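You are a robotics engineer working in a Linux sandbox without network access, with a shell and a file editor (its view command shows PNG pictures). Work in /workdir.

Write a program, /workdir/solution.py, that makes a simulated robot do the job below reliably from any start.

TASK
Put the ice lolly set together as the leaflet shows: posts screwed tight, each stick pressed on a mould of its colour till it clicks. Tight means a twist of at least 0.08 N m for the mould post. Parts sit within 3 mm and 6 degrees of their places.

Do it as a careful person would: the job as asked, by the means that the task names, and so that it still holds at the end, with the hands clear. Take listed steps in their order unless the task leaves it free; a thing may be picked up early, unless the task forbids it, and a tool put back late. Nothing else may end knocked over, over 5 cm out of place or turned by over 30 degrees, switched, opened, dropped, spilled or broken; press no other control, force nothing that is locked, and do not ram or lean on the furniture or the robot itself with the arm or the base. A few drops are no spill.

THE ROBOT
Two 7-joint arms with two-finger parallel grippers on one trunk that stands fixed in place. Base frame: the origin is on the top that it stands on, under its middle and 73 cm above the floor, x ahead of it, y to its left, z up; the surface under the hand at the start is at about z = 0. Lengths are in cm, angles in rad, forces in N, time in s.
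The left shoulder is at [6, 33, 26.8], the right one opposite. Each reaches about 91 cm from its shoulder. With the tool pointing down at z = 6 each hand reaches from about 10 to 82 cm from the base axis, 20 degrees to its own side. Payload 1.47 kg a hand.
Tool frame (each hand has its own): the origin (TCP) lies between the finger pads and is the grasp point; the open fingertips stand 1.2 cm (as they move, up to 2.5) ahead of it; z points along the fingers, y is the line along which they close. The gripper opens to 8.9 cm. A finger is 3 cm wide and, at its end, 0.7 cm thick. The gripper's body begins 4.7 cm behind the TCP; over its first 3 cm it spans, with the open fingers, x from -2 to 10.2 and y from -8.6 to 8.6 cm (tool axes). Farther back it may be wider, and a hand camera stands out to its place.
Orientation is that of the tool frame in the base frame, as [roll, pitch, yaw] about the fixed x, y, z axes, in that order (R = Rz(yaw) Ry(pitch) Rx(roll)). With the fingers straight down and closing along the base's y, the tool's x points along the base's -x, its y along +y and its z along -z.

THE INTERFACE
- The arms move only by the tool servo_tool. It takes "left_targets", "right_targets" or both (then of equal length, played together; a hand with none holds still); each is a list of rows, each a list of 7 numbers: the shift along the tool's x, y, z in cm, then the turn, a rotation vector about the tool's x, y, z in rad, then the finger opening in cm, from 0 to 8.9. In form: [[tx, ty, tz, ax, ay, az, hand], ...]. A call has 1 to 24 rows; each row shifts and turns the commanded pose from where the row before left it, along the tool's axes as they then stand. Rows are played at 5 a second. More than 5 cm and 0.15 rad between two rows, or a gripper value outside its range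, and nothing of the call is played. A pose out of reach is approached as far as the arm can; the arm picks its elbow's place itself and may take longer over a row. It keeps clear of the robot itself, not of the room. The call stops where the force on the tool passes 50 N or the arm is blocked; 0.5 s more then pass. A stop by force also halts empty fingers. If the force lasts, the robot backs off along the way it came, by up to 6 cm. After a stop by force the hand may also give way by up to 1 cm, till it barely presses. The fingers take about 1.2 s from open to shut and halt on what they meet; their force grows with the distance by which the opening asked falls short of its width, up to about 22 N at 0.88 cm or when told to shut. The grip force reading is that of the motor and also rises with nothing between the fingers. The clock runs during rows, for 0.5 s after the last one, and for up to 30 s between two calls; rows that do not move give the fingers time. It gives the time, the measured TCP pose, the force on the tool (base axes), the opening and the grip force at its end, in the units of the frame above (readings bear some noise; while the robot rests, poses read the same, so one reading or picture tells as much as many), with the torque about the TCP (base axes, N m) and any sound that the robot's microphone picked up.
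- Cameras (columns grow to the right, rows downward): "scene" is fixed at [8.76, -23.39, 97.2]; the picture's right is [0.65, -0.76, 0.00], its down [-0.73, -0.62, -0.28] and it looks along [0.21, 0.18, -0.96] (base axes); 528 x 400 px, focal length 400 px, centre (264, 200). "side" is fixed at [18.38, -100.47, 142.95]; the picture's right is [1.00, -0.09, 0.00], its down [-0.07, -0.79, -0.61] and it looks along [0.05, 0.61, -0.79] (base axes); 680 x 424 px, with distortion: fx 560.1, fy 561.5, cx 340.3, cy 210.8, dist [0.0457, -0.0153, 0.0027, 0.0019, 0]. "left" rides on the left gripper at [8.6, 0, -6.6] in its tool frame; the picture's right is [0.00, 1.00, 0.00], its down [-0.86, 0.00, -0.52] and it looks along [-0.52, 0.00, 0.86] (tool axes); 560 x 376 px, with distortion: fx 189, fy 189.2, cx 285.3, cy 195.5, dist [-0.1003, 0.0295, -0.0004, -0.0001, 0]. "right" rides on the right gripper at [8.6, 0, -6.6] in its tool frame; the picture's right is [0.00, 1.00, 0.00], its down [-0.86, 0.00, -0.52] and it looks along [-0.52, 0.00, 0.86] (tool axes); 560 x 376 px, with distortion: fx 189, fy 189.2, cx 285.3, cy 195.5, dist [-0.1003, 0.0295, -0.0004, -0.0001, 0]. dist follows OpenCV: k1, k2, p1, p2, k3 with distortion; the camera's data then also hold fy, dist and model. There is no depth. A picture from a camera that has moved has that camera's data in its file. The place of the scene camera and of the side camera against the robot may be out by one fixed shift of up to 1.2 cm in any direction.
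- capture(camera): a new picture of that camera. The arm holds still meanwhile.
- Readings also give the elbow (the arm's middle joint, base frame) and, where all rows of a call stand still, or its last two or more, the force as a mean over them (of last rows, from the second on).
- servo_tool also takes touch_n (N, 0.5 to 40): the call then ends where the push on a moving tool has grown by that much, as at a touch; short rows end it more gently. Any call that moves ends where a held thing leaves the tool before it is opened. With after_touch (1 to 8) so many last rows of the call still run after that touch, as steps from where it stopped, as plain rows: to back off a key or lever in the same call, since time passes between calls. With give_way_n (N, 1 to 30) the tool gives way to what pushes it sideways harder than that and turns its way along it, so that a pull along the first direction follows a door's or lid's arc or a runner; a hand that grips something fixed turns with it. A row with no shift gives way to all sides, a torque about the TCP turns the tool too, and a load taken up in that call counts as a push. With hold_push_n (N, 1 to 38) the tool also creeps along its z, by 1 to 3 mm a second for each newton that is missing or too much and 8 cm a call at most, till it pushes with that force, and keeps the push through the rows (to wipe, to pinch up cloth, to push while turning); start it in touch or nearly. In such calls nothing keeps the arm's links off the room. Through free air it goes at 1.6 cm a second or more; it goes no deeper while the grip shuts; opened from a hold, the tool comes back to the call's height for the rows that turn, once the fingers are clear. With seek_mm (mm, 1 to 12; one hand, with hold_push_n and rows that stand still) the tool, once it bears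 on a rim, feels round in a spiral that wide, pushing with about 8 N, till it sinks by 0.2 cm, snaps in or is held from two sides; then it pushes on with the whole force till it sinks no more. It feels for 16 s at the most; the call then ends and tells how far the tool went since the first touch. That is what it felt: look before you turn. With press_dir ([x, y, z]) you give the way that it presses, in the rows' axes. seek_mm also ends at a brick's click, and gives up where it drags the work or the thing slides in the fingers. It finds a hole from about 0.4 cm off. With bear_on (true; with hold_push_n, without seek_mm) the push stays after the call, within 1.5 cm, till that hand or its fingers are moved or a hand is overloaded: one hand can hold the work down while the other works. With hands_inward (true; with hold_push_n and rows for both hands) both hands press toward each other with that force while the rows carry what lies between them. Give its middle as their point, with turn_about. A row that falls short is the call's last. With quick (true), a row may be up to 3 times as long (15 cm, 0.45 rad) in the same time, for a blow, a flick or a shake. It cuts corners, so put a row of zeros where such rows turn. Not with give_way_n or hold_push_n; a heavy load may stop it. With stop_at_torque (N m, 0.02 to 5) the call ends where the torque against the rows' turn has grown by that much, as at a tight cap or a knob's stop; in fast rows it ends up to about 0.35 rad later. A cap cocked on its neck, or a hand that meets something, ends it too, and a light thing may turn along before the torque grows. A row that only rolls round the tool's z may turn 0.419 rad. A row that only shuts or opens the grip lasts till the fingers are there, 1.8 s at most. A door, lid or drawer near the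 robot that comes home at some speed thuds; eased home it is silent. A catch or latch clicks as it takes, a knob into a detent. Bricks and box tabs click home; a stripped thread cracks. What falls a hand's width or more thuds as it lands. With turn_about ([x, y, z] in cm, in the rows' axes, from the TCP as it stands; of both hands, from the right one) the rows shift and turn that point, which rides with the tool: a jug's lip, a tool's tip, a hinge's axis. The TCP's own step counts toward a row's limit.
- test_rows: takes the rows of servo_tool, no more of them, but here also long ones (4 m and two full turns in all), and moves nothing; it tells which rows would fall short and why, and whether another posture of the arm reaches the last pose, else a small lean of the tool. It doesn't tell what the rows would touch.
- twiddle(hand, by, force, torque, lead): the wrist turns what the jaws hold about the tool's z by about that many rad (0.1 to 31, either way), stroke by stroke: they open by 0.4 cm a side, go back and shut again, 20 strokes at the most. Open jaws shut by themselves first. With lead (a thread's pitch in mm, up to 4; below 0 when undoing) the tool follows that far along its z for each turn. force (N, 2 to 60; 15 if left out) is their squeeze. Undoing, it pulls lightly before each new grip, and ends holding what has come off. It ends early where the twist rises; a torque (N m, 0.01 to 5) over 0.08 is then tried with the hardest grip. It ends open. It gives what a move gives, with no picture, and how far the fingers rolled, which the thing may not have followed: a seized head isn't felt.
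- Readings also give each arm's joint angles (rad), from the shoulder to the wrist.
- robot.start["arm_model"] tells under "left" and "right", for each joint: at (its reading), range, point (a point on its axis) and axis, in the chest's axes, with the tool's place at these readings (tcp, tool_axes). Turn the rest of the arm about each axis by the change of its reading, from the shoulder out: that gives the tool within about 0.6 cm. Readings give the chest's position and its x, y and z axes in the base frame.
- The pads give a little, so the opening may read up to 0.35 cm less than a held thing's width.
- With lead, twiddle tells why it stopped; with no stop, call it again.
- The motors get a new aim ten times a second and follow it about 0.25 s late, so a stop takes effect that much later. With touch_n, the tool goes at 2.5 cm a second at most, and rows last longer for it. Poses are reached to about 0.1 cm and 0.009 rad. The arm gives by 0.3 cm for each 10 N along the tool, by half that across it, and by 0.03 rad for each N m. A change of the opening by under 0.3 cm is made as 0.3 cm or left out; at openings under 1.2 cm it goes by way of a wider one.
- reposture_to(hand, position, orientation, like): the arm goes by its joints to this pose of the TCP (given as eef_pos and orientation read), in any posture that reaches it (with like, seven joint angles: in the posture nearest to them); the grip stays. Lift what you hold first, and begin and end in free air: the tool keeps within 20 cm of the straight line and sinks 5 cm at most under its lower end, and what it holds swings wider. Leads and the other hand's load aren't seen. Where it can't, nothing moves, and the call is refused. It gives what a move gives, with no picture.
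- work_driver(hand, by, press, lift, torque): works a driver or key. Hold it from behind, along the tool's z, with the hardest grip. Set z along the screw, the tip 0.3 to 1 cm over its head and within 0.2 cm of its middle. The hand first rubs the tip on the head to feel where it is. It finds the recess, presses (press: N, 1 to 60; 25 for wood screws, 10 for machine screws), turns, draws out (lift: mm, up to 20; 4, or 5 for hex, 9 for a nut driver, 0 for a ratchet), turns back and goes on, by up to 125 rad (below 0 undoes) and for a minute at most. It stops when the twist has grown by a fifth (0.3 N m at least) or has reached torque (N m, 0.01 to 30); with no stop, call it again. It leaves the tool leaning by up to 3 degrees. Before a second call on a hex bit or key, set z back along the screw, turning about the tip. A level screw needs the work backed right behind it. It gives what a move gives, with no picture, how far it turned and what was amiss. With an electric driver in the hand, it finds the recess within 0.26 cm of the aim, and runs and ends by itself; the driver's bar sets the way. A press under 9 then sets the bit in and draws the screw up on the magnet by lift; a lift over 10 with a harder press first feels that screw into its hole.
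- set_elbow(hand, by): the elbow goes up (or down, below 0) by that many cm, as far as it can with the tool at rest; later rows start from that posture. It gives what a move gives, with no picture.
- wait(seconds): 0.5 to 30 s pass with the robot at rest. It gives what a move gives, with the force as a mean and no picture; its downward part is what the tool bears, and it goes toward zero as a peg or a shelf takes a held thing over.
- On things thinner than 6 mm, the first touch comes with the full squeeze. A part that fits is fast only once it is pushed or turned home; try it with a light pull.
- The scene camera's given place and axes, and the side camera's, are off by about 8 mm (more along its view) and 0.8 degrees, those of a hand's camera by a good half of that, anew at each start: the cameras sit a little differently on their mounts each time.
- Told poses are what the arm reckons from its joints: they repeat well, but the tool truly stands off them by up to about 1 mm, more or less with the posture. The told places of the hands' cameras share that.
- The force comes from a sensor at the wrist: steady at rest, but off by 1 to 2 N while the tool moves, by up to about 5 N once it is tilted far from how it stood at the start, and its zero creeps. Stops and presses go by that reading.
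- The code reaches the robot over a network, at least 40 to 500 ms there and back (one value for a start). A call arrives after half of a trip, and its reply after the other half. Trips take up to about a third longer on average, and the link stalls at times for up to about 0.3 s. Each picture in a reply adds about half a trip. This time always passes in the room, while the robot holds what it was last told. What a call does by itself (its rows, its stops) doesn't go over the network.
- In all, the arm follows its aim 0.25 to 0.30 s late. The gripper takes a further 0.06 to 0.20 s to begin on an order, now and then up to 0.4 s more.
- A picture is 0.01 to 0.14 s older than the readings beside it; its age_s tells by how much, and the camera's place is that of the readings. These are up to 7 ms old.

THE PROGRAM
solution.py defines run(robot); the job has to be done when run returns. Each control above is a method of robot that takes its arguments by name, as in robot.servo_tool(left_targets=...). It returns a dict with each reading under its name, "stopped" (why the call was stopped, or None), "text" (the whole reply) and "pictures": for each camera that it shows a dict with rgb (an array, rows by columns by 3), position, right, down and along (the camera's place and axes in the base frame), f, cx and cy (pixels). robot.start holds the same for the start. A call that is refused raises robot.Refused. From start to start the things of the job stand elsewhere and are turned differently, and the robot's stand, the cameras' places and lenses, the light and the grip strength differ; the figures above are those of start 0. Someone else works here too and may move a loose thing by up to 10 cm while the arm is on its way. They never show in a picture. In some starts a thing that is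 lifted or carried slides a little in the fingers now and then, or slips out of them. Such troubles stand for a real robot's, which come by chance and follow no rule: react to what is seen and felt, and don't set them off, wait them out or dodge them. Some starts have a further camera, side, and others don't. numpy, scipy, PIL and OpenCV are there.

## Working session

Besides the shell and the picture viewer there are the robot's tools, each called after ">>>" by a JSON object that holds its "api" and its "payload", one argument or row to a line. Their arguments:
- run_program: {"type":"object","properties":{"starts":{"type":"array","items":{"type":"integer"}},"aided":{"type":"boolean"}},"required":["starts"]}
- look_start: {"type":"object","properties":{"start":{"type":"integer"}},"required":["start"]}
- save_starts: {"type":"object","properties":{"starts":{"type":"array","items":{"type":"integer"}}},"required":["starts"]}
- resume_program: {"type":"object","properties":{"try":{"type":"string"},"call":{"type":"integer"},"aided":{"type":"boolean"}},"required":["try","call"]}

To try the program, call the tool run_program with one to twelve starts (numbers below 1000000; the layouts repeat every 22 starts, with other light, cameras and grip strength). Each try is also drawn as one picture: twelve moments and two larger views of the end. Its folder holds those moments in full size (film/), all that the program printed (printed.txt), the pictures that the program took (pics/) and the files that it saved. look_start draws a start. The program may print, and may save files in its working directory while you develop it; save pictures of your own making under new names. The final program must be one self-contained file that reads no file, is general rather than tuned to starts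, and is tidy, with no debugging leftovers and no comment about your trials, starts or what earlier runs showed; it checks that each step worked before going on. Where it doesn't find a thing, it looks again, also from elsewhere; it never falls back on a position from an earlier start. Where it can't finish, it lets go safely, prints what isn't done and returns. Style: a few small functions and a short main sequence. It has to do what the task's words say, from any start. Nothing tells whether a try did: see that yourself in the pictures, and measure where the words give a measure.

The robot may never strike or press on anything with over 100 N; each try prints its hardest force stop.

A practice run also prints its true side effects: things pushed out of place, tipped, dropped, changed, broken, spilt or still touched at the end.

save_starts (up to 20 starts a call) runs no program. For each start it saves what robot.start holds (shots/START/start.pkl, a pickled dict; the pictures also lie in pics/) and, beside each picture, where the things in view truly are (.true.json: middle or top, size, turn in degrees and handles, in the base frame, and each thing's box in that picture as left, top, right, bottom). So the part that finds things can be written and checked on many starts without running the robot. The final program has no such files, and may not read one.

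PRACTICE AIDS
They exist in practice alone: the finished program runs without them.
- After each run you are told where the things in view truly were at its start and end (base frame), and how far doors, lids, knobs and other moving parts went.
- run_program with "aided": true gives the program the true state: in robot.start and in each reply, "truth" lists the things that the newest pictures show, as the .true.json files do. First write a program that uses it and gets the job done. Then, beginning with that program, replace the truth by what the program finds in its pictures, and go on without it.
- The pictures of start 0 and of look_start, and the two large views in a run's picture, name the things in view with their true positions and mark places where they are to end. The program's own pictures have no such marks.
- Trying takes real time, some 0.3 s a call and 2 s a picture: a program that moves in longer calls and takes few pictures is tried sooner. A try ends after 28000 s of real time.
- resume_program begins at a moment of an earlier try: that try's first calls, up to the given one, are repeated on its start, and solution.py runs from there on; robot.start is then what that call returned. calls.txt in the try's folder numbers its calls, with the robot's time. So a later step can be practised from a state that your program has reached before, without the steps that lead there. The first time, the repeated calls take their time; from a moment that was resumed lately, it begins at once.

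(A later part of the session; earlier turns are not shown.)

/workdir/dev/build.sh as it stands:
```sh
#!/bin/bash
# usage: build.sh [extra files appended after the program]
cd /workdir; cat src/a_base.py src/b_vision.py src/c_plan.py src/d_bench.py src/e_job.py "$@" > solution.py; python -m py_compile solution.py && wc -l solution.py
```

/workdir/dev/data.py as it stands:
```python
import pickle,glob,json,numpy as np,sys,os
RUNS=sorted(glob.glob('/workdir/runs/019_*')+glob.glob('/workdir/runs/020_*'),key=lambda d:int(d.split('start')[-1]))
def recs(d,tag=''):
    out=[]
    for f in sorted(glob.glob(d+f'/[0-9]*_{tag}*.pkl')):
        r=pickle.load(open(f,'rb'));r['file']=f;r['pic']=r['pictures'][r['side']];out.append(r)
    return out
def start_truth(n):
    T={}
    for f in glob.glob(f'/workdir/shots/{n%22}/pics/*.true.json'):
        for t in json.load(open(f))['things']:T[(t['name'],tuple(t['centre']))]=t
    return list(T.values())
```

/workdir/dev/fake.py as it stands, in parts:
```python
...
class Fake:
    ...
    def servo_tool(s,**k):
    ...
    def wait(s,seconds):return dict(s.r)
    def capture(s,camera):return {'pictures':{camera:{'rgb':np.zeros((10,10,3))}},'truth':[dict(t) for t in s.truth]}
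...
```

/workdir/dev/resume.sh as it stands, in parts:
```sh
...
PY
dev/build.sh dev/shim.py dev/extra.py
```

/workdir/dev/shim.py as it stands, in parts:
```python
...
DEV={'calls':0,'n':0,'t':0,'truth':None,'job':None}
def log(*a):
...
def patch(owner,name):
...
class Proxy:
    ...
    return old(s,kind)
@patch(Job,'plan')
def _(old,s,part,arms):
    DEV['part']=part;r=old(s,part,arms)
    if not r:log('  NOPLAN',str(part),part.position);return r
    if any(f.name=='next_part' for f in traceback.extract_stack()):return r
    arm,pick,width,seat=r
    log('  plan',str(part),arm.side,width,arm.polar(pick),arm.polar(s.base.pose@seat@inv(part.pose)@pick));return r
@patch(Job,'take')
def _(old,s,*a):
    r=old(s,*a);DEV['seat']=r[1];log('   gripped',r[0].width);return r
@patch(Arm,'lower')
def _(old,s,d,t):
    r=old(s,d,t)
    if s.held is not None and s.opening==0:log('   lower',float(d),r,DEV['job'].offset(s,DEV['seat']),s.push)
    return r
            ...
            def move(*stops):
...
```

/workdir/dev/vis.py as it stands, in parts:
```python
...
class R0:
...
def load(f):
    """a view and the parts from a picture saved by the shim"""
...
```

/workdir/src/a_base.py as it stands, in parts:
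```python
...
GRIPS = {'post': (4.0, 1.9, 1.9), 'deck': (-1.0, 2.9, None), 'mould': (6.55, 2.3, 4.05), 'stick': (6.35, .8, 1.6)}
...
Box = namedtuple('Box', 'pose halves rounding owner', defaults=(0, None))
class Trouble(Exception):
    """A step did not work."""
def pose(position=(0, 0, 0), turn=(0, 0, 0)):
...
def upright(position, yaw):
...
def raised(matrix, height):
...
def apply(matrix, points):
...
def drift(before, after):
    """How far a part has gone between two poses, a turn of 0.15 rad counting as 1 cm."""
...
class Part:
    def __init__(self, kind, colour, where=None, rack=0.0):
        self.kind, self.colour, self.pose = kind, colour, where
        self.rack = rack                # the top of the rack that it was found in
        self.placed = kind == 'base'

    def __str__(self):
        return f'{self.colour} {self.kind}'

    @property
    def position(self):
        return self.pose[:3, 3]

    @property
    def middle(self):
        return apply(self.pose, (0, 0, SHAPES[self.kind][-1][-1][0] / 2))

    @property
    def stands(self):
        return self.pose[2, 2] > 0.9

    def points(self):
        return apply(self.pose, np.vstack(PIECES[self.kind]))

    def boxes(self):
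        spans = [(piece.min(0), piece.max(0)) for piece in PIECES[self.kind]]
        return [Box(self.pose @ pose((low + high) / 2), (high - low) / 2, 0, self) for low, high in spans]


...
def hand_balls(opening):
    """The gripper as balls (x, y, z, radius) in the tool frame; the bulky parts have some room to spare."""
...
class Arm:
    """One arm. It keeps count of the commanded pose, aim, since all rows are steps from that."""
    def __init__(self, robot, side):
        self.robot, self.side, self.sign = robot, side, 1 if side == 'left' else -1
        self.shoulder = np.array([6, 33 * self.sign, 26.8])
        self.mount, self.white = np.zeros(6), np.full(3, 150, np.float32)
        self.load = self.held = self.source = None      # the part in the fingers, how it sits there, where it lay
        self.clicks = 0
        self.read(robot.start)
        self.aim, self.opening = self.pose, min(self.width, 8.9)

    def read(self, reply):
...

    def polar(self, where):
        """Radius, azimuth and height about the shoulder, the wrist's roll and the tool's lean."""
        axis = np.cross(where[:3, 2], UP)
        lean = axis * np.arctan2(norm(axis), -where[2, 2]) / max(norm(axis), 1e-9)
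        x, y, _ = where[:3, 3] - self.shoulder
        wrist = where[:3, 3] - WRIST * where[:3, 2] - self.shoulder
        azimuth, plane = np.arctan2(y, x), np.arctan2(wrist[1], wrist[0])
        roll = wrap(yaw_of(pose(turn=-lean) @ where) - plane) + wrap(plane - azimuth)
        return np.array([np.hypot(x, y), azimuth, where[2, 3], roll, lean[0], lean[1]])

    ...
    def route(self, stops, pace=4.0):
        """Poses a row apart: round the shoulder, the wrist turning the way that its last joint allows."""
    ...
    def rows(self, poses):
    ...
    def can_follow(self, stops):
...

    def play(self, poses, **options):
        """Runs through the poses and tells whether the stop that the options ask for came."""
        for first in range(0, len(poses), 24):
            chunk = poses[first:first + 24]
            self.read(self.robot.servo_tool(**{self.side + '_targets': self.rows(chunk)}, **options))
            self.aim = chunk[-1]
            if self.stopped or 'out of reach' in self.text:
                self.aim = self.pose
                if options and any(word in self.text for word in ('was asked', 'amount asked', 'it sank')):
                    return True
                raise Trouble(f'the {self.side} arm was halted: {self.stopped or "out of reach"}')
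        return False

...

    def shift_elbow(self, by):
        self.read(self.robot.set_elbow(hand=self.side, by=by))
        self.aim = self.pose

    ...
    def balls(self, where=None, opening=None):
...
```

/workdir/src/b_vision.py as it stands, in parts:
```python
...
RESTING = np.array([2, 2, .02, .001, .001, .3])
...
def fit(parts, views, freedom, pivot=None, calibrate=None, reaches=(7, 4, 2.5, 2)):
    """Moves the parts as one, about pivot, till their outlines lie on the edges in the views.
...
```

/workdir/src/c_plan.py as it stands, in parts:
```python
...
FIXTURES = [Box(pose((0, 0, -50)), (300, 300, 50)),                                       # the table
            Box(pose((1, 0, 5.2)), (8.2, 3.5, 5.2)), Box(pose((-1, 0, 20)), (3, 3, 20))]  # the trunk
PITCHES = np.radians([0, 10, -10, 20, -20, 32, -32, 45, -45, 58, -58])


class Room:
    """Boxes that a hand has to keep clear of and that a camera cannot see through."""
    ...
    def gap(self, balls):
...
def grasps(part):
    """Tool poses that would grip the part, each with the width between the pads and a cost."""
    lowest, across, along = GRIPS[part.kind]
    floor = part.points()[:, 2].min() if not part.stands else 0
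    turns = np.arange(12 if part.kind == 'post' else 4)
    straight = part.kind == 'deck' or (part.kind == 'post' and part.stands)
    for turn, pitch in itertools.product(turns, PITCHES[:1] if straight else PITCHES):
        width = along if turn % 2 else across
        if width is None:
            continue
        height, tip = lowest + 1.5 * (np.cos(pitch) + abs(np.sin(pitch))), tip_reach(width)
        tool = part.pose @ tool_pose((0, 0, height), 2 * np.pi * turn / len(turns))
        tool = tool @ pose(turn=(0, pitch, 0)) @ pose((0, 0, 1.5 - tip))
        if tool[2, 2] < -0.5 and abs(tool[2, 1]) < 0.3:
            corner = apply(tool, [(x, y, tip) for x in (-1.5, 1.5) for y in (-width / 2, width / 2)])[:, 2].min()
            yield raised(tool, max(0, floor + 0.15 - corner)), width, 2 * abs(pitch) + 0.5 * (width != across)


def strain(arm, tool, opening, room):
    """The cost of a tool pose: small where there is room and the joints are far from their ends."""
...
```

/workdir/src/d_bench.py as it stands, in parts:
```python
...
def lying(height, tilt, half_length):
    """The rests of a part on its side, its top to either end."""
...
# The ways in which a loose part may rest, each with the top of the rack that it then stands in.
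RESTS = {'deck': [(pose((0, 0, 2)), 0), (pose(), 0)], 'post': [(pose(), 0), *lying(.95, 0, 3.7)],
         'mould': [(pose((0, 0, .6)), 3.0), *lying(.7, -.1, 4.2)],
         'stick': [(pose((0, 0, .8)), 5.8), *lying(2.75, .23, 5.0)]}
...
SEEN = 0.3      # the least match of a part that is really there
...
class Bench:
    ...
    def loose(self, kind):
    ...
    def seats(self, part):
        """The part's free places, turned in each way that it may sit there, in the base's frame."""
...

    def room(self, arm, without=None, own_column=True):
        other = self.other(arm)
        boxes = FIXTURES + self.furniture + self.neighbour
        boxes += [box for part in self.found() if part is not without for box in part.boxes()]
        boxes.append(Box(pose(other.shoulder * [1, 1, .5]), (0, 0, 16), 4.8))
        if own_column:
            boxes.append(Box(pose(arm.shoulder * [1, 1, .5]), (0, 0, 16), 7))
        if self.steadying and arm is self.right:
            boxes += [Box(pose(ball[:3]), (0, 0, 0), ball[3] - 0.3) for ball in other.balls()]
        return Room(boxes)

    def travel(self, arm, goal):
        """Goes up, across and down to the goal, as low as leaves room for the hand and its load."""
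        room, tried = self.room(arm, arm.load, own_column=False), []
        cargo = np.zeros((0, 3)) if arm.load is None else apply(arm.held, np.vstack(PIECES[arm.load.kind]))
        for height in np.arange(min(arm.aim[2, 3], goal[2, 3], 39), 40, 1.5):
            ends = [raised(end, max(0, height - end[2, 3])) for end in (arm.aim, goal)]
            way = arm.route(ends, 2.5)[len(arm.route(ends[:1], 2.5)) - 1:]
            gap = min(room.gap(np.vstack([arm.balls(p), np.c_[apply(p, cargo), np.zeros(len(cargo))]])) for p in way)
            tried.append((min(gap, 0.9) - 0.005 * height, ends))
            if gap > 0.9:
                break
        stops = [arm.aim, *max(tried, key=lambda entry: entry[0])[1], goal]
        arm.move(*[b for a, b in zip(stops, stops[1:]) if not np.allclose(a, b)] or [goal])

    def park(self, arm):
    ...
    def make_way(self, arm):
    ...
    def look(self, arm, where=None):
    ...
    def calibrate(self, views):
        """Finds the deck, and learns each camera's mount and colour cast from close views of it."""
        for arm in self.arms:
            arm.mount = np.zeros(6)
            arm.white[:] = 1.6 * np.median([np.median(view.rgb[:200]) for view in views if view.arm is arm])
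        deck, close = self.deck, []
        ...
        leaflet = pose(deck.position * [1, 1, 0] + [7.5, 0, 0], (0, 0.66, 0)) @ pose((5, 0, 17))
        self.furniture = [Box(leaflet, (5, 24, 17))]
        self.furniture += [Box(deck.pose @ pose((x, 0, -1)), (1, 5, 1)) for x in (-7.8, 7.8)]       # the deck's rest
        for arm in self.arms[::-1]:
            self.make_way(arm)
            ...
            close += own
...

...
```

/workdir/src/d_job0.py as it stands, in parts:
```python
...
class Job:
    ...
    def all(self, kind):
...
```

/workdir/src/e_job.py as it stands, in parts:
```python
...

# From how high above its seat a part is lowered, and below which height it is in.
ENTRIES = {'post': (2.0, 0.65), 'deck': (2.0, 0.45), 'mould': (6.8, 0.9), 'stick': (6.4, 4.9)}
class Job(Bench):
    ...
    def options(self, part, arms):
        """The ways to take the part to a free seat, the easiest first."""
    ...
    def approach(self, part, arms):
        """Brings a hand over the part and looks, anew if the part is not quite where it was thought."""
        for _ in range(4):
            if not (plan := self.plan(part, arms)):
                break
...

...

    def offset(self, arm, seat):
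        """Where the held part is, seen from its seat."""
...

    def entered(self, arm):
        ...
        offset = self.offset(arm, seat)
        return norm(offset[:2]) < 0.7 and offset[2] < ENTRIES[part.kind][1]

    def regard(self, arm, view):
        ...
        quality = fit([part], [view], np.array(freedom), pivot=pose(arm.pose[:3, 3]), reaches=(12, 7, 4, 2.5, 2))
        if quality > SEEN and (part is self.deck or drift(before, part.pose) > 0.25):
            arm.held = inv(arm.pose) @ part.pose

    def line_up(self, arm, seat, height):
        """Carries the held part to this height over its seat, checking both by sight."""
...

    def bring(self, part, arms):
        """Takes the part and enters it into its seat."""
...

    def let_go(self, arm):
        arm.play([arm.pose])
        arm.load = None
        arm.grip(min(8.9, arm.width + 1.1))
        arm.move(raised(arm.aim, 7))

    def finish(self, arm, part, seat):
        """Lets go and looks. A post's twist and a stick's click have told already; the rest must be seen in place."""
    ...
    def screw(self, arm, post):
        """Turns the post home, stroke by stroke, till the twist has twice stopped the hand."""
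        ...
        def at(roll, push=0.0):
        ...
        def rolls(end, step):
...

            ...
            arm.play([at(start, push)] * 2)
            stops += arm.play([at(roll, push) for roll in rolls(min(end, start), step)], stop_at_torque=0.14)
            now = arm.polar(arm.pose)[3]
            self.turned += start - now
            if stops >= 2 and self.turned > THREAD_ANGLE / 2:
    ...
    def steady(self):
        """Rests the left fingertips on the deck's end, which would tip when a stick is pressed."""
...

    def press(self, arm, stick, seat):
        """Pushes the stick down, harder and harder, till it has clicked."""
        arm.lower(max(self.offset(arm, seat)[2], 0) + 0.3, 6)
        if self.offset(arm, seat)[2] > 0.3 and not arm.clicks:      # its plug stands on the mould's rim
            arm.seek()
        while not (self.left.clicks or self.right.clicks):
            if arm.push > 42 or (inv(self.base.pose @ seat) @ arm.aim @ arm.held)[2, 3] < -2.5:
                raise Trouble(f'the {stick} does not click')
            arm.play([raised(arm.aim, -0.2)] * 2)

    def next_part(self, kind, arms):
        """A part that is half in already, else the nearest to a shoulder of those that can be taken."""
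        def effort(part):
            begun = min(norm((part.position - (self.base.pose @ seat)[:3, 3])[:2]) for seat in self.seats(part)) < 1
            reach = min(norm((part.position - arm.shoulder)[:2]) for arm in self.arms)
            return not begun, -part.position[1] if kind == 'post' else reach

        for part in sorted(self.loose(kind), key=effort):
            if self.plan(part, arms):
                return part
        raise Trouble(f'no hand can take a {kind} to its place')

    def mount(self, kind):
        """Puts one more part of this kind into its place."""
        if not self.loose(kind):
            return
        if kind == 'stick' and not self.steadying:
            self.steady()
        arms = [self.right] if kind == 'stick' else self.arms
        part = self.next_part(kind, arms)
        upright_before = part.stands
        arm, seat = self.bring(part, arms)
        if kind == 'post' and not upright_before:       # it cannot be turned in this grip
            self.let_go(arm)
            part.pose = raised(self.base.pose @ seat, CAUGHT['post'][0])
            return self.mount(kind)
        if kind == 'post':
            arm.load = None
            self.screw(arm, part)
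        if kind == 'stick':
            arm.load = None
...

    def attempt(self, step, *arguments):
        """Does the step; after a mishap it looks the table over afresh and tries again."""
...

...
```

```bash
cd /workdir && cat > dev/probe_post.py <<'EOF'

# ==== probe
def run(robot):
    arm=Arm(robot,'right');arm.opening=0
    def show(tag):
        r=robot.wait(seconds=.5);tr=robot.capture(camera='right')['truth']
        p=min([t for t in tr if t['name']=='mould post'],key=lambda t:norm(np.array(t['centre'][:2])-arm.pose[:2,3]))
        b=[t for t in tr if t['name']=='mould base'][0]
        stud=min([np.array(b['centre'][:2])+k*9.9*np.array([np.cos(np.radians(b['yaw'])),np.sin(np.radians(b['yaw']))]) for k in(1,-1)],key=lambda q:norm(q-arm.pose[:2,3]))
        print(tag,r['right_eef_pos'],'F',r['right_wrist_force'],'post',p['centre'],p['tilt'],'stud',stud.round(2),b['tilt'])
    show('start');top=raised(arm.aim,-0.75);arm.move(top)
    for dy in np.arange(-.1,.51,.1):
        line=[]
        for dx in np.arange(-.5,.21,.1):
            p=pose((dx,dy,0))@top
            arm.play([raised(arm.aim,top[2,3]-arm.aim[2,3]),p,p])
            hit=arm.play([raised(p,-.1*k) for k in range(1,8)],touch_n=2.5)
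            line.append('%s%.2f'%('*' if hit else ' ',arm.pose[2,3]-7.34))
        print('%.1f'%dy,' '.join(line))
    arm.move(top);show('end')
EOF
dev/build.sh dev/probe_post.py
```

```text
1103 solution.py
```

>>> {"api": "resume_program", "payload": {
  "try": "037_start56",
  "call": 62,
  "aided": true
}}

```text
start 56: the program ran to its end; ended at 283 s after 118 calls; force stops 0; side effects: lolly post0 is still touched; picture: runs/041_start56/film.png
truly, at the start (base frame, cm): mould base middle [23.2, -33.7, 1.0], turned -60.0 degrees; mould deck middle [41.5, -29.1, 2.2], turned -92.0 degrees; lolly mould middle [15.6, -6.2, 4.8], turned -99.0 degrees; lolly mould middle [23.0, 1.7, 4.8], turned -99.0 degrees; lolly mould middle [17.0, 2.6, 4.8], turned -99.0 degrees; lolly mould middle [27.4, -8.2, 4.8], turned -99.0 degrees; lolly mould middle [28.9, 0.7, 4.8], turned -99.0 degrees; lolly mould middle [21.5, -7.2, 4.8], turned -99.0 degrees; mould post middle [43.9, -14.0, 3.7], turned 89.0 degrees; mould post middle [41.7, -46.2, 3.7], turned 59.0 degrees; lolly stick middle [23.1, -53.7, 5.9], turned -84.0 degrees; lolly stick middle [18.1, -63.2, 5.9], turned -84.0 degrees; lolly stick middle [24.1, -62.6, 5.9], turned -84.0 degrees; lolly stick middle [11.2, -54.9, 5.9], turned -84.0 degrees; lolly stick middle [12.1, -63.8, 5.9], turned -84.0 degrees; lolly stick middle [17.2, -54.3, 5.9], turned -84.0 degrees
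truly, at the end (base frame, cm): mould base middle [25.9, -32.5, 1.0], turned -72.0 degrees; mould deck middle [41.5, -29.1, 2.2], turned -92.0 degrees; lolly mould middle [15.6, -6.2, 4.8], turned -99.0 degrees; lolly mould middle [23.0, 1.7, 4.8], turned -99.0 degrees; lolly mould middle [17.0, 2.6, 4.8], turned -99.0 degrees; lolly mould middle [27.4, -8.2, 4.8], turned -99.0 degrees; lolly mould middle [28.9, 0.7, 4.8], turned -99.0 degrees; lolly mould middle [21.5, -7.2, 4.8], turned -99.0 degrees; mould post middle [29.0, -41.9, 5.0], turned 31.0 degrees; mould post middle [41.7, -46.2, 3.7], turned 59.0 degrees; lolly stick middle [23.1, -53.7, 5.9], turned -84.0 degrees; lolly stick middle [18.1, -63.2, 5.9], turned -84.0 degrees; lolly stick middle [24.1, -62.6, 5.9], turned -84.0 degrees; lolly stick middle [11.2, -54.9, 5.9], turned -84.0 degrees; lolly stick middle [12.1, -63.8, 5.9], turned -84.0 degrees; lolly stick middle [17.2, -54.3, 5.9], turned -84.0 degrees
start [28.85, -41.84, 9.46] F [-0.1, -0.1, -0.1] post [29.1, -41.9, 6.6] 0 stud [ 28.86 -41.72] 0
-0.1 *1.08 *1.08 *1.02 *1.10 *1.07 *1.09 *1.10 *1.10
0.0 *1.09 *1.02  0.61 *0.96 *1.06 *1.08 *1.06 *1.08
0.1 *0.94 *0.93 *1.37 *1.37 *1.38 *1.37 *1.38 *1.38
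0.2 *1.37 *1.37 *1.38 *1.39 *1.37 *1.37 *1.35 *1.38
0.3 *1.37 *1.38 *1.37 *1.37 *1.35 *1.38 *1.37 *1.36
0.4 *1.37 *1.38 *1.37 *1.38 *1.37 *1.38 *1.38 *1.37
0.5 *1.36 *1.38 *1.38 *1.37 *1.39 *1.35 *1.37 *1.37
end [28.81, -41.88, 8.72] F [-0.4, 0.0, 0.3] post [29.0, -41.9, 5.0] 0 stud [ 28.96 -41.92] 0
```

```bash
cd /workdir && awk '/TROUBLE/{c++} c<1' runs/037_start51/log.txt | grep -E "plan|NOPLAN|TEST|^t |elbow" | cut -c1-200 | tail -22; echo; grep -B12 -A8 "out of reach \[" runs/037_start57/log.txt | grep -v "^      " | cut -c1-200; echo; cat runs/02[6-9]_*/log.txt runs/03[0-7]_*/log.txt | awk '/^  plan/{k=$3} /fit regard/{gsub(/[][,]/,""); if($7>0.25) printf "%s q%s d%s ez%s | ",k,$5,$7,$11; else if ($11>0.25||$11<-0.25) printf "MISS %s q%s d%s ez%s | ",k,$5,$7,$11}' | fold -w 200
```

```text
t 95.5 post call 49
  plan grey post right 1.9 [41.21, 0.64, 6.51, 0.45, -0.0, 0.0] [19.95, 0.13, 7.35, 0.56, 0.0, -0.0]
t 176.5 post call 107
  plan grey post right 1.9 [34.09, -0.28, 6.5, 0.86, 0.0, 0.0] [27.11, 0.95, 7.42, 0.84, 0.0, -0.0]
t 272.0 deck call 165
  plan white deck right 2.9 [36.96, 0.26, 3.49, 1.31, 0.0, 0.0] [23.4, 0.6, 8.48, 1.35, -0.0, -0.0]
t 289.4 mould call 184
  plan yellow mould right 2.3 [39.02, 1.46, 9.64, 0.23, 0.0, -0.0] [20.81, 0.62, 10.48, 1.33, -0.0, -0.0]
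t 311.1 mould call 203
  plan orange mould right 2.3 [40.72, 1.31, 9.64, 0.38, 0.0, -0.0] [22.98, 0.87, 10.48, 1.08, -0.0, -0.0]
t 332.2 mould call 222
  NOPLAN orange mould [10.89, -3.16, 0.6]
  plan purple mould right 2.3 [43.25, 1.18, 9.64, 0.51, 0.0, -0.0] [25.57, 0.36, 10.49, 1.59, -0.0, -0.0]
t 352.0 mould call 240
  NOPLAN orange mould [10.89, -3.16, 0.6]
  plan purple mould right 2.3 [32.49, 1.21, 9.65, 0.48, 0.0, -0.0] [20.39, 0.36, 10.49, 1.6, -0.0, -0.0]
t 373.1 mould call 259
  NOPLAN orange mould [10.89, -3.16, 0.6]
  plan yellow mould right 2.3 [35.62, 1.06, 9.65, 0.63, 0.0, -0.0] [26.11, 0.58, 10.47, 1.37, -0.0, -0.0]
t 392.3 mould call 277
  NOPLAN orange mould [10.89, -3.16, 0.6]

t 380.5 mould call 220
    reposture_to left [-0.922, -0.328, -0.024, 1.995, -0.007, 1.475, -0.281]
  plan purple mould right 2.3 [49.18, 1.22, 9.64, -2.37, 0.0, -0.0] [18.86, 0.21, 10.49, -1.64, -0.0, -0.0]
   fit approach 30 q 0.73 d 1.26 BIG [0.06, 0.05, -0.0, -3.07, 0.0]
    set_elbow right [0.344, 0.202, 0.916, 2.035, -0.188, 0.991, 2.506]
   STOP 400.4 set_elbow reach
  plan purple mould right 2.3 [49.62, 1.22, 9.64, 0.65, 0.0, -0.0] [18.86, 0.21, 10.49, 1.5, -0.0, -0.0]
   fit approach 31 q 0.72 d 0.5 e [0.09, -0.04, -0.0, 0.42, 0.0]
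   gripped 2.24
   fit regard 32 q 0.29 d 0.15 BIG [0.07, -0.17, -0.22, -0.43, 0.0]
   fit track 32 q 0.68 d 0.09 e [0.01, -0.14, -0.02, 0.53, 0.0]
   STOP 424.7 servo_tool reach
   TROUBLE 424.7 the right arm was halted: out of reach ['mount', 'bring', 'lower', 'play']
    reposture_to right [-0.908, -0.325, -0.035, 1.99, -0.009, 1.478, -1.482]
    reposture_to left [-0.927, -0.328, -0.019, 1.993, -0.005, 1.475, 0.716]
survey 477.6 cpu 6.7 pic 45

MISS mould q0.33 d0.22 ez-0.26 | stick q0.4 d0.27 ez0.25 | stick q0.44 d0.3 ez0.27 | mould q0.47 d0.38 ez-0.34 | MISS mould q0.53 d0.22 ez-0.27 | stick q0.48 d0.28 ez0.21 | stick q0.33 d0.43 ez0.09 | 
mould q0.5 d0.46 ez0.12 | mould q0.53 d0.31 ez-0.35 | MISS mould q0.55 d0.24 ez-0.32 | stick q0.36 d0.36 ez-0.4 | stick q0.39 d0.3 ez0.28 | stick q0.35 d0.37 ez0.32 | stick q0.42 d0.28 ez0.27 | mould 
q0.45 d0.51 ez0.25 | mould q0.49 d0.28 ez0.21 | mould q0.47 d0.3 ez0.27 | mould q0.48 d0.3 ez0.21 | mould q0.52 d0.26 ez0.23 | mould q0.48 d0.35 ez0.35 | stick q0.37 d0.51 ez0.11 | mould q0.63 d0.29 e
z0.26 | stick q0.32 d0.28 ez-0.32 | stick q0.37 d0.34 ez0.31 | stick q0.4 d0.55 ez0.03 | mould q0.51 d0.3 ez0.0 | stick q0.39 d0.58 ez0.02 | stick q0.4 d0.36 ez-0.03 | mould q0.57 d0.27 ez0.18 | stick
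 q0.5 d0.27 ez0.24 | deck q0.61 d0.54 ez-0.01 | mould q0.57 d0.3 ez-0.04 | mould q0.33 d0.35 ez0.27 | mould q0.59 d0.27 ez0.22 | mould q0.28 d0.29 ez0.28 | mould q0.39 d0.3 ez-0.3 | MISS mould q0.39 d
0.21 ez-0.27 | stick q0.35 d0.37 ez0.32 | 
```

```bash
cd /workdir && cat >> dev/vis.py <<'EOF'
def from_state(run,call):
    st,arms=pickle.load(open(f'/workdir/runs/{run}/state_{call}.pkl','rb'));s=Job(R0(0))
    for p,d in zip(s.parts,st.pop('parts')):p.__dict__.update(d)
    for k in('furniture','neighbour'):st[k]=[Box(*b) for b in st[k]]
    st['pending']=st['pending'] and (s.parts[st['pending'][0]],st['pending'][1]);s.__dict__.update(st)
    for a,d in zip(s.arms,arms):a.__dict__.update(d)
    return s
EOF
cat > dev/w11.py <<'EOF'
exec(open('/workdir/dev/vis.py').read())
for call in (184,222,277):
    job=from_state('037_start51',call);part=[p for p in job.loose('mould') if p.position[0]<11.5 and p.position[1]<0][0]
    print(call,len(job.options(part,job.arms)))
    for arm in job.arms:
        room=job.room(arm,part)
        for pick,width,cost in grasps(part):
            s=strain(arm,pick,width+1.4,room);g=room.gap(arm.balls(pick,width+1.4))
            if g>-.15 and call==222 and arm is job.right:
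                out=[]
                for seat in job.seats(part):
                    place=job.base.pose@seat@inv(part.pose)@pick;out.append((round(strain(arm,place,width+1,room),1),round(room.gap(arm.balls(place,width+1)),2)))
                print(arm.side,width,arm.polar(pick)[3:],round(s,1),round(g,2),np.array(out).ravel())
EOF
python3 dev/w11.py
```

```text
184 0
222 0
277 0
```

```bash
cd /workdir && cat > dev/w11.py <<'EOF'
exec(open('/workdir/dev/vis.py').read())
job=from_state('037_start51',184);part=[p for p in job.loose('mould') if p.position[0]<11.5 and p.position[1]<0][0]
print(part.pose,[ (b.pose[:3,3],b.halves) for b in FIXTURES[1:]])
arm=job.right;room=job.room(arm,part)
for pick,width,cost in grasps(part):
    B=arm.balls(pick,width+1.4)
    o=np.maximum(np.abs(B[:,:3]@room.turns+room.shifts)-room.halves,0);G=norm(o,axis=2)-room.rounding-B[:,3];i,j=np.unravel_index(G.argmin(),G.shape)
    if G.min()>-.7:print(width,arm.polar(pick)[3:],round(G.min(),2),'box',i,room.owners[i],'ball',hand_balls(width+1.4)[j],B[j])
EOF
python3 dev/w11.py; grep -h "orange mould \[1[01]" runs/027_start29/log.txt runs/037_start51/log.txt; grep -E "plan orange mould|NOPLAN" runs/027_start29/log.txt
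```

```text
[[ 0.12  0.99  0.   10.89]
 [-0.99  0.12  0.   -3.16]
 [ 0.    0.    1.    0.6 ]
 [ 0.    0.    0.    1.  ]] [(array([1. , 0. , 5.2]), (8.2, 3.5, 5.2)), (array([-1.,  0., 20.]), (3, 3, 20))]
4.05 [-1.29  0.   -0.  ] -0.21 box 1 None ball [-0.8  -3.37  0.59  0.7 ] [9.69 0.09 8.95 0.7 ]
4.05 [-1.29  0.02 -0.17] -0.52 box 2 None ball [  0.   0. -25.   5.] [ 6.43 -3.7  34.38  5.  ]
4.05 [-1.28 -0.02  0.17] -0.31 box 1 None ball [-1.15 -3.07  1.84  0.35] [ 9.24 -0.26  8.15  0.35]
4.05 [-1.28 -0.04  0.35] -0.35 box 1 None ball [-1.15 -3.07  1.84  0.35] [ 9.13 -0.28  8.57  0.35]
4.05 [-1.27 -0.07  0.55] -0.35 box 1 None ball [-1.15 -3.07  1.84  0.35] [ 9.05 -0.29  9.02  0.35]
4.05 [ 1.86 -0.04  0.35] -0.35 box 1 None ball [1.15 3.07 1.84 0.35] [ 9.13 -0.28  8.57  0.35]
4.05 [ 1.87 -0.07  0.55] -0.35 box 1 None ball [1.15 3.07 1.84 0.35] [ 9.05 -0.29  9.02  0.35]
4.05 [ 1.87 -0.09  0.78] -0.35 box 1 None ball [1.15 3.07 1.84 0.35] [ 9.05 -0.29  9.41  0.35]
4.05 [ 1.88 -0.12  1.01] -0.35 box 1 None ball [1.15 3.07 1.84 0.35] [ 9.12 -0.28  9.69  0.35]
      orange mould [10.82, -3.28, 4.8] -85 
      orange mould [11.12, -3.1, 4.8] -81 
      orange mould [11.17, -3.07, 4.8] -84 
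      orange mould [10.89, -3.16, 4.8] -83 
  NOPLAN orange mould [10.89, -3.16, 0.6]
  NOPLAN orange mould [10.89, -3.16, 0.6]
  NOPLAN orange mould [10.89, -3.16, 0.6]
  NOPLAN orange mould [10.89, -3.16, 0.6]
      orange mould [11.37, -3.12, 4.8] -83 
  NOPLAN orange mould [11.37, -3.12, 0.6]
      orange mould [11.34, -3.11, 4.8] -80 
  NOPLAN orange mould [11.34, -3.11, 0.6]
      orange mould [11.36, -3.13, 4.8] -82 
  NOPLAN orange mould [11.36, -3.13, 0.6]
  plan orange mould right 2.3 [40.61, 1.32, 9.64, 0.36, 0.0, -0.0] [23.3, 0.86, 10.48, 0.83, -0.0, 0.0]
  plan orange mould right 4.05 [30.37, 1.4, 9.53, -1.29, 0.0, -0.0] [27.52, 0.74, 10.35, -0.62, -0.0, 0.0]
```

View /workdir/runs/037_start51/film/11_533s.png

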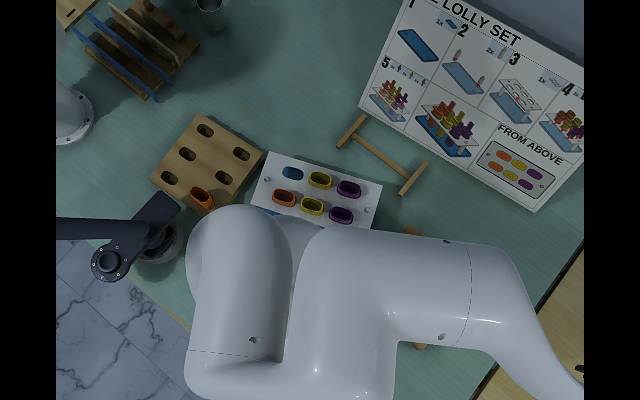

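```bash
cd /workdir && rm -f src/d_job0.py && mkdir -p old && cp -r src old/src_030 && python3 - <<'EOF'
def sub(f,a,b):
    s=open(f).read();assert s.count(a)==1,(f,a,s.count(a));open(f,'w').write(s.replace(a,b))
def cut(f,a,b,new):
    s=open(f).read();i=s.index(a);j=s.index(b,i);open(f,'w').write(s[:i]+new+s[j:])
A,C,D,E='src/a_base.py','src/c_plan.py','src/d_bench.py','src/e_job.py'

# ---- arm
sub(A,"""        self.clicks = 0
""","""        self.grasp = self.clicks = 0                    # the width of that part; how many clicks were heard
""")
sub(A,"""    def polar(self, where):""","""    @property
    def holds(self):
        return self.load is not None and abs(self.width - self.grasp) < 0.4

    def polar(self, where):""")
cut(A,"    def play(self, poses","    def shift_elbow",'''    def servo(self, poses, **options):
        self.read(self.robot.servo_tool(**{self.side + '_targets': self.rows(poses)}, **options))
        halted = self.stopped or 'out of reach' in self.text
        self.aim = self.pose if halted or 'hold_push_n' in options else poses[-1]
        if self.load and not self.holds:
            raise Trouble(f'the {self.load} has slipped')
        return halted

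    def play(self, poses, **options):
        """Runs through the poses and tells whether it ended early: by a stop that the options ask for, or the reach."""
        for first in range(0, len(poses), 24):
            if self.servo(poses[first:first + 24], **options):
                if self.stopped and not (options and ' asked' in self.stopped):
                    raise Trouble(f'the {self.side} arm was halted: {self.stopped}')
                return True
        return False

    def move(self, *stops):
        for stop in stops:
            if self.play(self.route([stop])):
                self.shift_elbow(-5 if self.joints[3] > 3 else 20)      # a folded arm gets nearer with its elbow out
                self.play(self.route([stop]))
            miss = self.pose[:3, 3] - stop[:3, 3]
            if norm(miss) > 0.6:
                self.aim = self.pose
                raise Trouble(f'the {self.side} arm fell short by {norm(miss):.1f} cm')
        self.aim = pose(0.3 * (self.pose - self.aim)[:3, 3]) @ self.aim

    def lower(self, depth, touch, step=0.5):
        """Goes straight down by depth, and tells whether it ended sooner, as at a push of touch newtons."""
        count = int(depth / step) + 1
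        return self.play([raised(self.aim, -depth * (k + 1) / count) for k in range(count)], touch_n=touch)

    def seek(self):
        """Feels round for the hole whose rim the part in the fingers bears on."""
        self.servo([self.aim] * 4, hold_push_n=12, seek_mm=4, press_dir=(-self.aim[2, :3]).tolist())

    def grip(self, opening):
        self.opening = opening
        self.play([self.aim])

''')

# ---- grasps
sub(C,"""PITCHES = np.radians([0, 10, -10, 20, -20, 32, -32, 45, -45, 58, -58])
""","""# The ways to vary a grip: a tilt of the tool in the plane of the pads, or a shift across the fingers.
VARIANTS = [(0, 0), (0, 0.8), (0, -0.8), *((way * tilt, 0) for tilt in np.radians([10, 20, 32, 45, 58, 75, 90])
                                           for way in (1, -1))]
""")
sub(C,"""    for turn, pitch in itertools.product(turns, PITCHES[:1] if straight else PITCHES):""",
"""    for turn, (pitch, shift) in itertools.product(turns, VARIANTS[:1] if straight else VARIANTS):""")
sub(C,"pose((0, 0, 1.5 - tip))","pose((shift, 0, 1.5 - tip))")
sub(C,"""            yield raised(tool, max(0, floor + 0.15 - corner)), width, 2 * abs(pitch) + 0.5 * (width != across)""",
"""            lean = np.arccos(min(-tool[2, 2], 1))
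            yield raised(tool, max(0, floor + 0.15 - corner)), width, 2 * lean + abs(shift) + 0.5 * (width != across)""")

# ---- bench
sub(D,"""RESTS = {'deck': [(pose((0, 0, 2)), 0), (pose(), 0)], 'post': [(pose(), 0), *lying(.95, 0, 3.7)],
         'mould': [(pose((0, 0, .6)), 3.0), *lying(.7, -.1, 4.2)],""","""RESTS = {'deck': [(pose((0, 0, 2)), 0), (pose(), 0)], 'post': [(pose(), 0), *lying(.95, 0, 3.7)],
         'mould': [(pose((0, 0, .6)), 3.0), (pose(), 0), *lying(.7, -.1, 4.2)],""")
cut(D,"    def room(self","    def travel",'''    def obstacles(self, arm, without=(), own_column=True):
        other = self.other(arm)
        boxes = FIXTURES + self.furniture + self.neighbour
        boxes += [box for part in self.found() if part not in without for box in part.boxes()]
        boxes.append(Box(pose(other.shoulder * [1, 1, .5]), (0, 0, 16), 4.8))
        if own_column:
            boxes.append(Box(pose(arm.shoulder * [1, 1, .5]), (0, 0, 16), 7))
        if self.steadying and arm is self.right:
            boxes += [Box(pose(ball[:3]), (0, 0, 0), ball[3] - 0.3) for ball in other.balls()]
        return boxes

    def room(self, arm, *without, own_column=True):
        return Room(self.obstacles(arm, without, own_column))

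    def clearings(self, part):
        """The emptiest spots of the table."""
        room, spots = Room(self.obstacles(self.right, [part])[1:]), []
        cells = [self.centre * [1, 1, 0] + (x, y, 0) for x in range(-24, 7, 2) for y in range(-26, 27, 2)]
        for gap, *cell in sorted(((room.gap(np.array([[*cell, 0]])), *cell) for cell in cells), reverse=True):
            if gap > 4.5 and all(norm(np.subtract(cell, spot)) > 7 for spot in spots):
                spots.append(cell)
        return spots[:4]

''')
sub(D,"""        self.furniture = [Box(leaflet, (5, 24, 17))]
        self.furniture += [Box(deck.pose @ pose((x, 0, -1)), (1, 5, 1)) for x in (-7.8, 7.8)]       # the deck's rest
""","""        rest = [Box(deck.pose @ pose((x, 0, -1)), (1, 5, 1)) for x in (-7.8, 7.8)]
        self.furniture = [Box(leaflet, (5, 24, 17)), *rest, Box(deck.pose @ pose((0, 0, -1.7)), (7.8, .6, .3))]
""")

# ---- job
cut(E,"# From how high above","    def offset(self",'''# From how high above its seat a part is lowered, to where, with what push, and below which height it is in.
ENTRIES = {'post': (2.0, -0.2, 6, 0.65), 'deck': (2.0, -0.4, 3.5, 0.45), 'mould': (6.8, -0.5, 3.5, 0.9),
           'stick': (6.4, 4.3, 3.5, 4.9)}
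PECKS = [(radius * np.cos(angle), radius * np.sin(angle))
         for radius, count in ((0.22, 6), (0.44, 12)) for angle in 2 * np.pi * np.arange(count) / count]


class Job(Bench):
    lost = True         # whether the table has to be looked over before going on
    turned = 0.0        # how far the post in hand is screwed on

    def hands(self):
        return [self.right] if self.steadying else self.arms

    def options(self, part, start, goals):
        """The ways to take the part from start to one of the goals, the easiest first."""
        ghost, found = Part(part.kind, part.colour, start), []
        for arm in self.hands():
            room = self.room(arm, part)
            around = room if ghost.stands else self.room(arm, part, self.base)      # the tray's floor will be felt
            for pick, width, cost in grasps(ghost):
                cost += strain(arm, pick, width + 1.4, around) + 0.3 * arm.parked
                for goal in goals if cost < np.inf else []:
                    place = goal @ inv(start) @ pick
                    (reach, _, _, roll, _, _), source = arm.polar(place), arm.polar(pick)
                    total = cost + strain(arm, place, width + 1.0, room) + 0.1 * abs(roll - source[3])
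                    total += 2 * (norm((place - pick)[:2, 3]) > 1)
                    total += 0.02 * (reach + source[0]) * (part.kind == 'post')
                    found += [(total, arm, pick, width, place, goal)] if total < np.inf else []
        return [option[1:] for option in sorted(found, key=lambda option: option[0])]

    def plan(self, part, goals):
        """The easiest way that the arm can follow: the arm, the grip, its width and the goal."""
        refused = []
        for arm, pick, width, place, goal in self.options(part, part.pose, goals):
            if len(refused) > 150 or any(pick is other for other in refused):
                continue
            self.make_way(arm)
            if abs(arm.joints[2]) > 0.8:
                arm.shift_elbow(20)
            if not arm.can_follow([raised(pick, 8), pick]):
                refused.append(pick)
            elif not arm.can_follow([raised(pick, 8), raised(place, 7), place]):
                refused.append(place)
            else:
                return arm, pick, width, goal
        return None

    def approach(self, part, goals):
        """Brings a hand over the part and looks, anew if the part is not quite where it was thought."""
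        for _ in range(4):
            if not (plan := self.plan(part, goals)):
                break
            arm, pick, width, goal = plan
            arm.opening, before = width + 1.4, part.pose
            if fit([part], [self.look(arm, raised(pick, 8))], RESTING) < SEEN:
                break
            if drift(before, part.pose) < 1:
                return arm, part.pose @ inv(before) @ pick, width, goal
        raise Trouble(f'the {part} cannot be taken where it was')

    def take(self, part, goals):
        """Grips the part, and returns the arm and the goal that it has chosen, in the base's frame."""
        arm, pick, width, goal = self.approach(part, goals)
        leeway = 0 if part.stands else 0.6          # beside a lying part the fingertips go down till they touch
        arm.move(raised(pick, 4))
        if arm.lower(4 + leeway, 4, 0.5 - leeway / 2) and arm.pose[2, 3] > pick[2, 3] + leeway + 0.1:
            raise Trouble(f'the fingers met something on the way to the {part}')
        arm.grip(0)
        if abs(arm.width - width) > 0.4:
            raise Trouble(f'the {part} is not in the fingers')
        arm.load, arm.grasp, arm.source, arm.held = part, arm.width, part.pose, inv(arm.pose) @ part.pose
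        arm.held[1, 3] -= apply(arm.held, (0, 0, max(GRIPS[part.kind][0], 0)))[1]      # the fingers centre it
        self.pending, part.rack = (part, inv(self.base.pose) @ goal), 0
        return arm, self.pending[1]

''')
sub(E,"offset[2] < ENTRIES[part.kind][1]","offset[2] < ENTRIES[part.kind][-1]")
sub(E,"drift(before, part.pose) > 0.25","drift(before, part.pose) > 0.38")
cut(E,"    def bring(self","    def let_go",'''    def enter(self, arm, seat):
        """Lowers the held part into its seat; where it meets a rim, it is lifted and tried at the spots round about."""
        part = arm.load
        height, depth, push, _ = ENTRIES[part.kind]
        self.turned = self.left.clicks = self.right.clicks = 0
        self.line_up(arm, seat, height)
        arm.lower(height - depth, push, (height - depth) / 17)
        for x, y in PECKS:
            if self.entered(arm):
                return
            height = self.offset(arm, seat)[2] + 0.35
            arm.play([raised(arm.aim, 0.35), *[pose((x, y, height)) @ self.base.pose @ seat @ inv(arm.held)] * 2])
            arm.lower(height - depth, push, max(0.12, (height - depth) / 23))
        if part.kind == 'post':         # it may have slid and caught the thread, and would then drag the base along
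            arm.load = None
        raise Trouble(f'the {part} does not go into its place')

    def put_down(self, arm, where, height):
        part = arm.load
        self.travel(arm, raised(where @ inv(arm.held), height))
        arm.lower(height + 0.5, 3, height / 15)
        part.pose = where
        self.let_go(arm)

''')
cut(E,"    def press(self","    def attempt",'''    def press(self, arm, stick, seat):
        """Pushes the stick down, harder and harder, till it has clicked."""
        arm.lower(max(self.offset(arm, seat)[2], 0) + 0.9, 12, 0.25)
        if not (self.left.clicks or self.right.clicks):     # its plug may stand on the mould's rim
            arm.seek()
        while not (self.left.clicks or self.right.clicks):
            if arm.push > 42 or (inv(self.base.pose @ seat) @ arm.aim @ arm.held)[2, 3] < -2.5:
                raise Trouble(f'the {stick} does not click')
            arm.play([raised(arm.aim, -0.2)] * 2)

    def places(self, part):
        return [self.base.pose @ seat for seat in self.seats(part)]

    def relay(self, part):
        """Sets the part down on a clear spot from where it can go on: upright if a hand can, else on its side."""
        goals, spots = self.places(part), self.clearings(part)
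        for rest in [rest for rest, rack in RESTS[part.kind] if not rack and part is not self.deck][:-1]:
            rests = [upright(spot, yaw) @ rest for spot in spots for yaw in np.arange(8) * np.pi / 4]
            goals = [where for where in rests if self.options(part, where, goals)]
            if self.plan(part, goals):
                arm, goal = self.take(part, goals)
                return self.put_down(arm, self.base.pose @ goal, 2)
        raise Trouble(f'no hand can take the {part} to its place')

    def next_part(self, kind):
        """A part that is half in already, else the nearest to a shoulder of those that a hand can take to a seat."""
        def effort(part):
            begun = min(norm((part.position - place[:3, 3])[:2]) for place in self.places(part)) < 1
            reach = min(norm((part.position - arm.shoulder)[:2]) for arm in self.arms)
            return not begun, -part.position[1] if kind == 'post' else reach

        for relays in range(4):
            parts = sorted(self.loose(kind), key=effort)
            for part in parts:
                if (part.stands or kind != 'post') and self.plan(part, self.places(part)):
                    return part
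            self.relay(parts[0])
        raise Trouble(f'no hand can take a {kind} to its place')

    def mount(self, kind):
        """Puts one more part of this kind into its place."""
        if kind == 'stick' and not self.steadying:
            self.steady()
        part = self.next_part(kind)
        arm, seat = self.take(part, self.places(part))
        if not self.entered(arm):
            self.enter(arm, seat)
        arm.load = None
        if kind == 'post':
            self.screw(arm, part)
        if kind == 'stick':
            self.press(arm, part, seat)
        self.finish(arm, part, seat)

    def withdraw(self):
        """Puts back what is held and takes both hands out of the way."""
        for arm in self.arms[::-1]:
            arm.read(self.robot.wait(seconds=1))
            if arm.holds and not self.entered(arm):
                self.put_down(arm, arm.source, 6.5)
            elif arm.pose[2, 3] < 21:
                self.let_go(arm)
            arm.load = None
            self.park(arm)
        self.steadying = False

''')
sub(E,"""        arm.play([arm.pose])
        arm.load = None
""","""        arm.load = None
        arm.play([arm.pose])
""")
sub(E,"""            stops += arm.play([at(roll, push) for roll in rolls(min(end, start), step)], stop_at_torque=0.14)
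""","""            arm.play([at(roll, push) for roll in rolls(min(end, start), step)], stop_at_torque=0.14)
            stops += bool(arm.stopped)
""")
sub(E,"for _ in range(4):\n            try:","for _ in range(5):\n            try:")

S='dev/shim.py'
cut(S,"@patch(Job,'plan')","@patch(Job,'take')",'''@patch(Job,'plan')
def _(old,s,part,goals):
    DEV['part']=part;r=old(s,part,goals)
    if not r:log('  NOPLAN',str(part),part.position,len(goals));return r
    if not any(f.name=='approach' for f in traceback.extract_stack()):return r
    arm,pick,width,goal=r
    log('  plan',str(part),arm.side,width,arm.polar(pick),arm.polar(goal@inv(part.pose)@pick));return r
@patch(Job,'relay')
def _(old,s,part):
    log('  RELAY',str(part),part.middle,np.array(s.clearings(part))[:,:2]);old(s,part);log('   set down',part.middle,part.stands)
''')
sub(S,"""def _(old,s,d,t):
    r=old(s,d,t)
""","""def _(old,s,d,t,*a):
    r=old(s,d,t,*a)
""")
EOF
grep -rn "asked" runs/0[0-2]*/printed.txt runs/03*/printed.txt 2>/dev/null | grep -o "stopped in row[^;]*" | sed 's/row [0-9]*//; s/left/X/; s/right/X/' | sort | uniq -c | sort -rn | head; dev/build.sh dev/shim.py
cat > dev/w11.py <<'EOF'
exec(open('/workdir/dev/vis.py').read())
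for call in (184,222,277):
    job=from_state('037_start51',call);part=[p for p in job.loose('mould') if p.position[0]<11.5 and p.position[1]<0][0]
    t=time.process_time();o=job.options(part,part.pose,job.places(part));print(call,len(o),time.process_time()-t,[(a.side,w,a.polar(p)) for a,p,w,*_ in o[:1]])
t=time.process_time();print(job.clearings(part),time.process_time()-t)
EOF
python3 dev/w11.py
```

```text
     18 stopped in  (X hand): the force on the tool changed by as much as was asked
      2 stopped in  (X hand): the torque grew by the amount asked
1265 solution.py
184 8 0.042064770000000085 [('right', 4.05, array([30.47,  1.38,  9.53, -1.26,  0.  , -0.  ]))]
222 4 0.035208119999999954 [('right', 4.05, array([30.47,  1.38,  9.53, -1.26,  0.  , -0.  ]))]
277 0 0.03525577000000002 []
[[np.float64(37.72223677131696), np.float64(2.5186821049029824), np.float64(0.0)], [np.float64(37.72223677131696), np.float64(-5.481317895097018), np.float64(0.0)], [np.float64(41.72223677131696), np.float64(-49.48131789509702), np.float64(0.0)], [np.float64(41.72223677131696), np.float64(-41.48131789509702), np.float64(0.0)]] 0.009297620000000006
```

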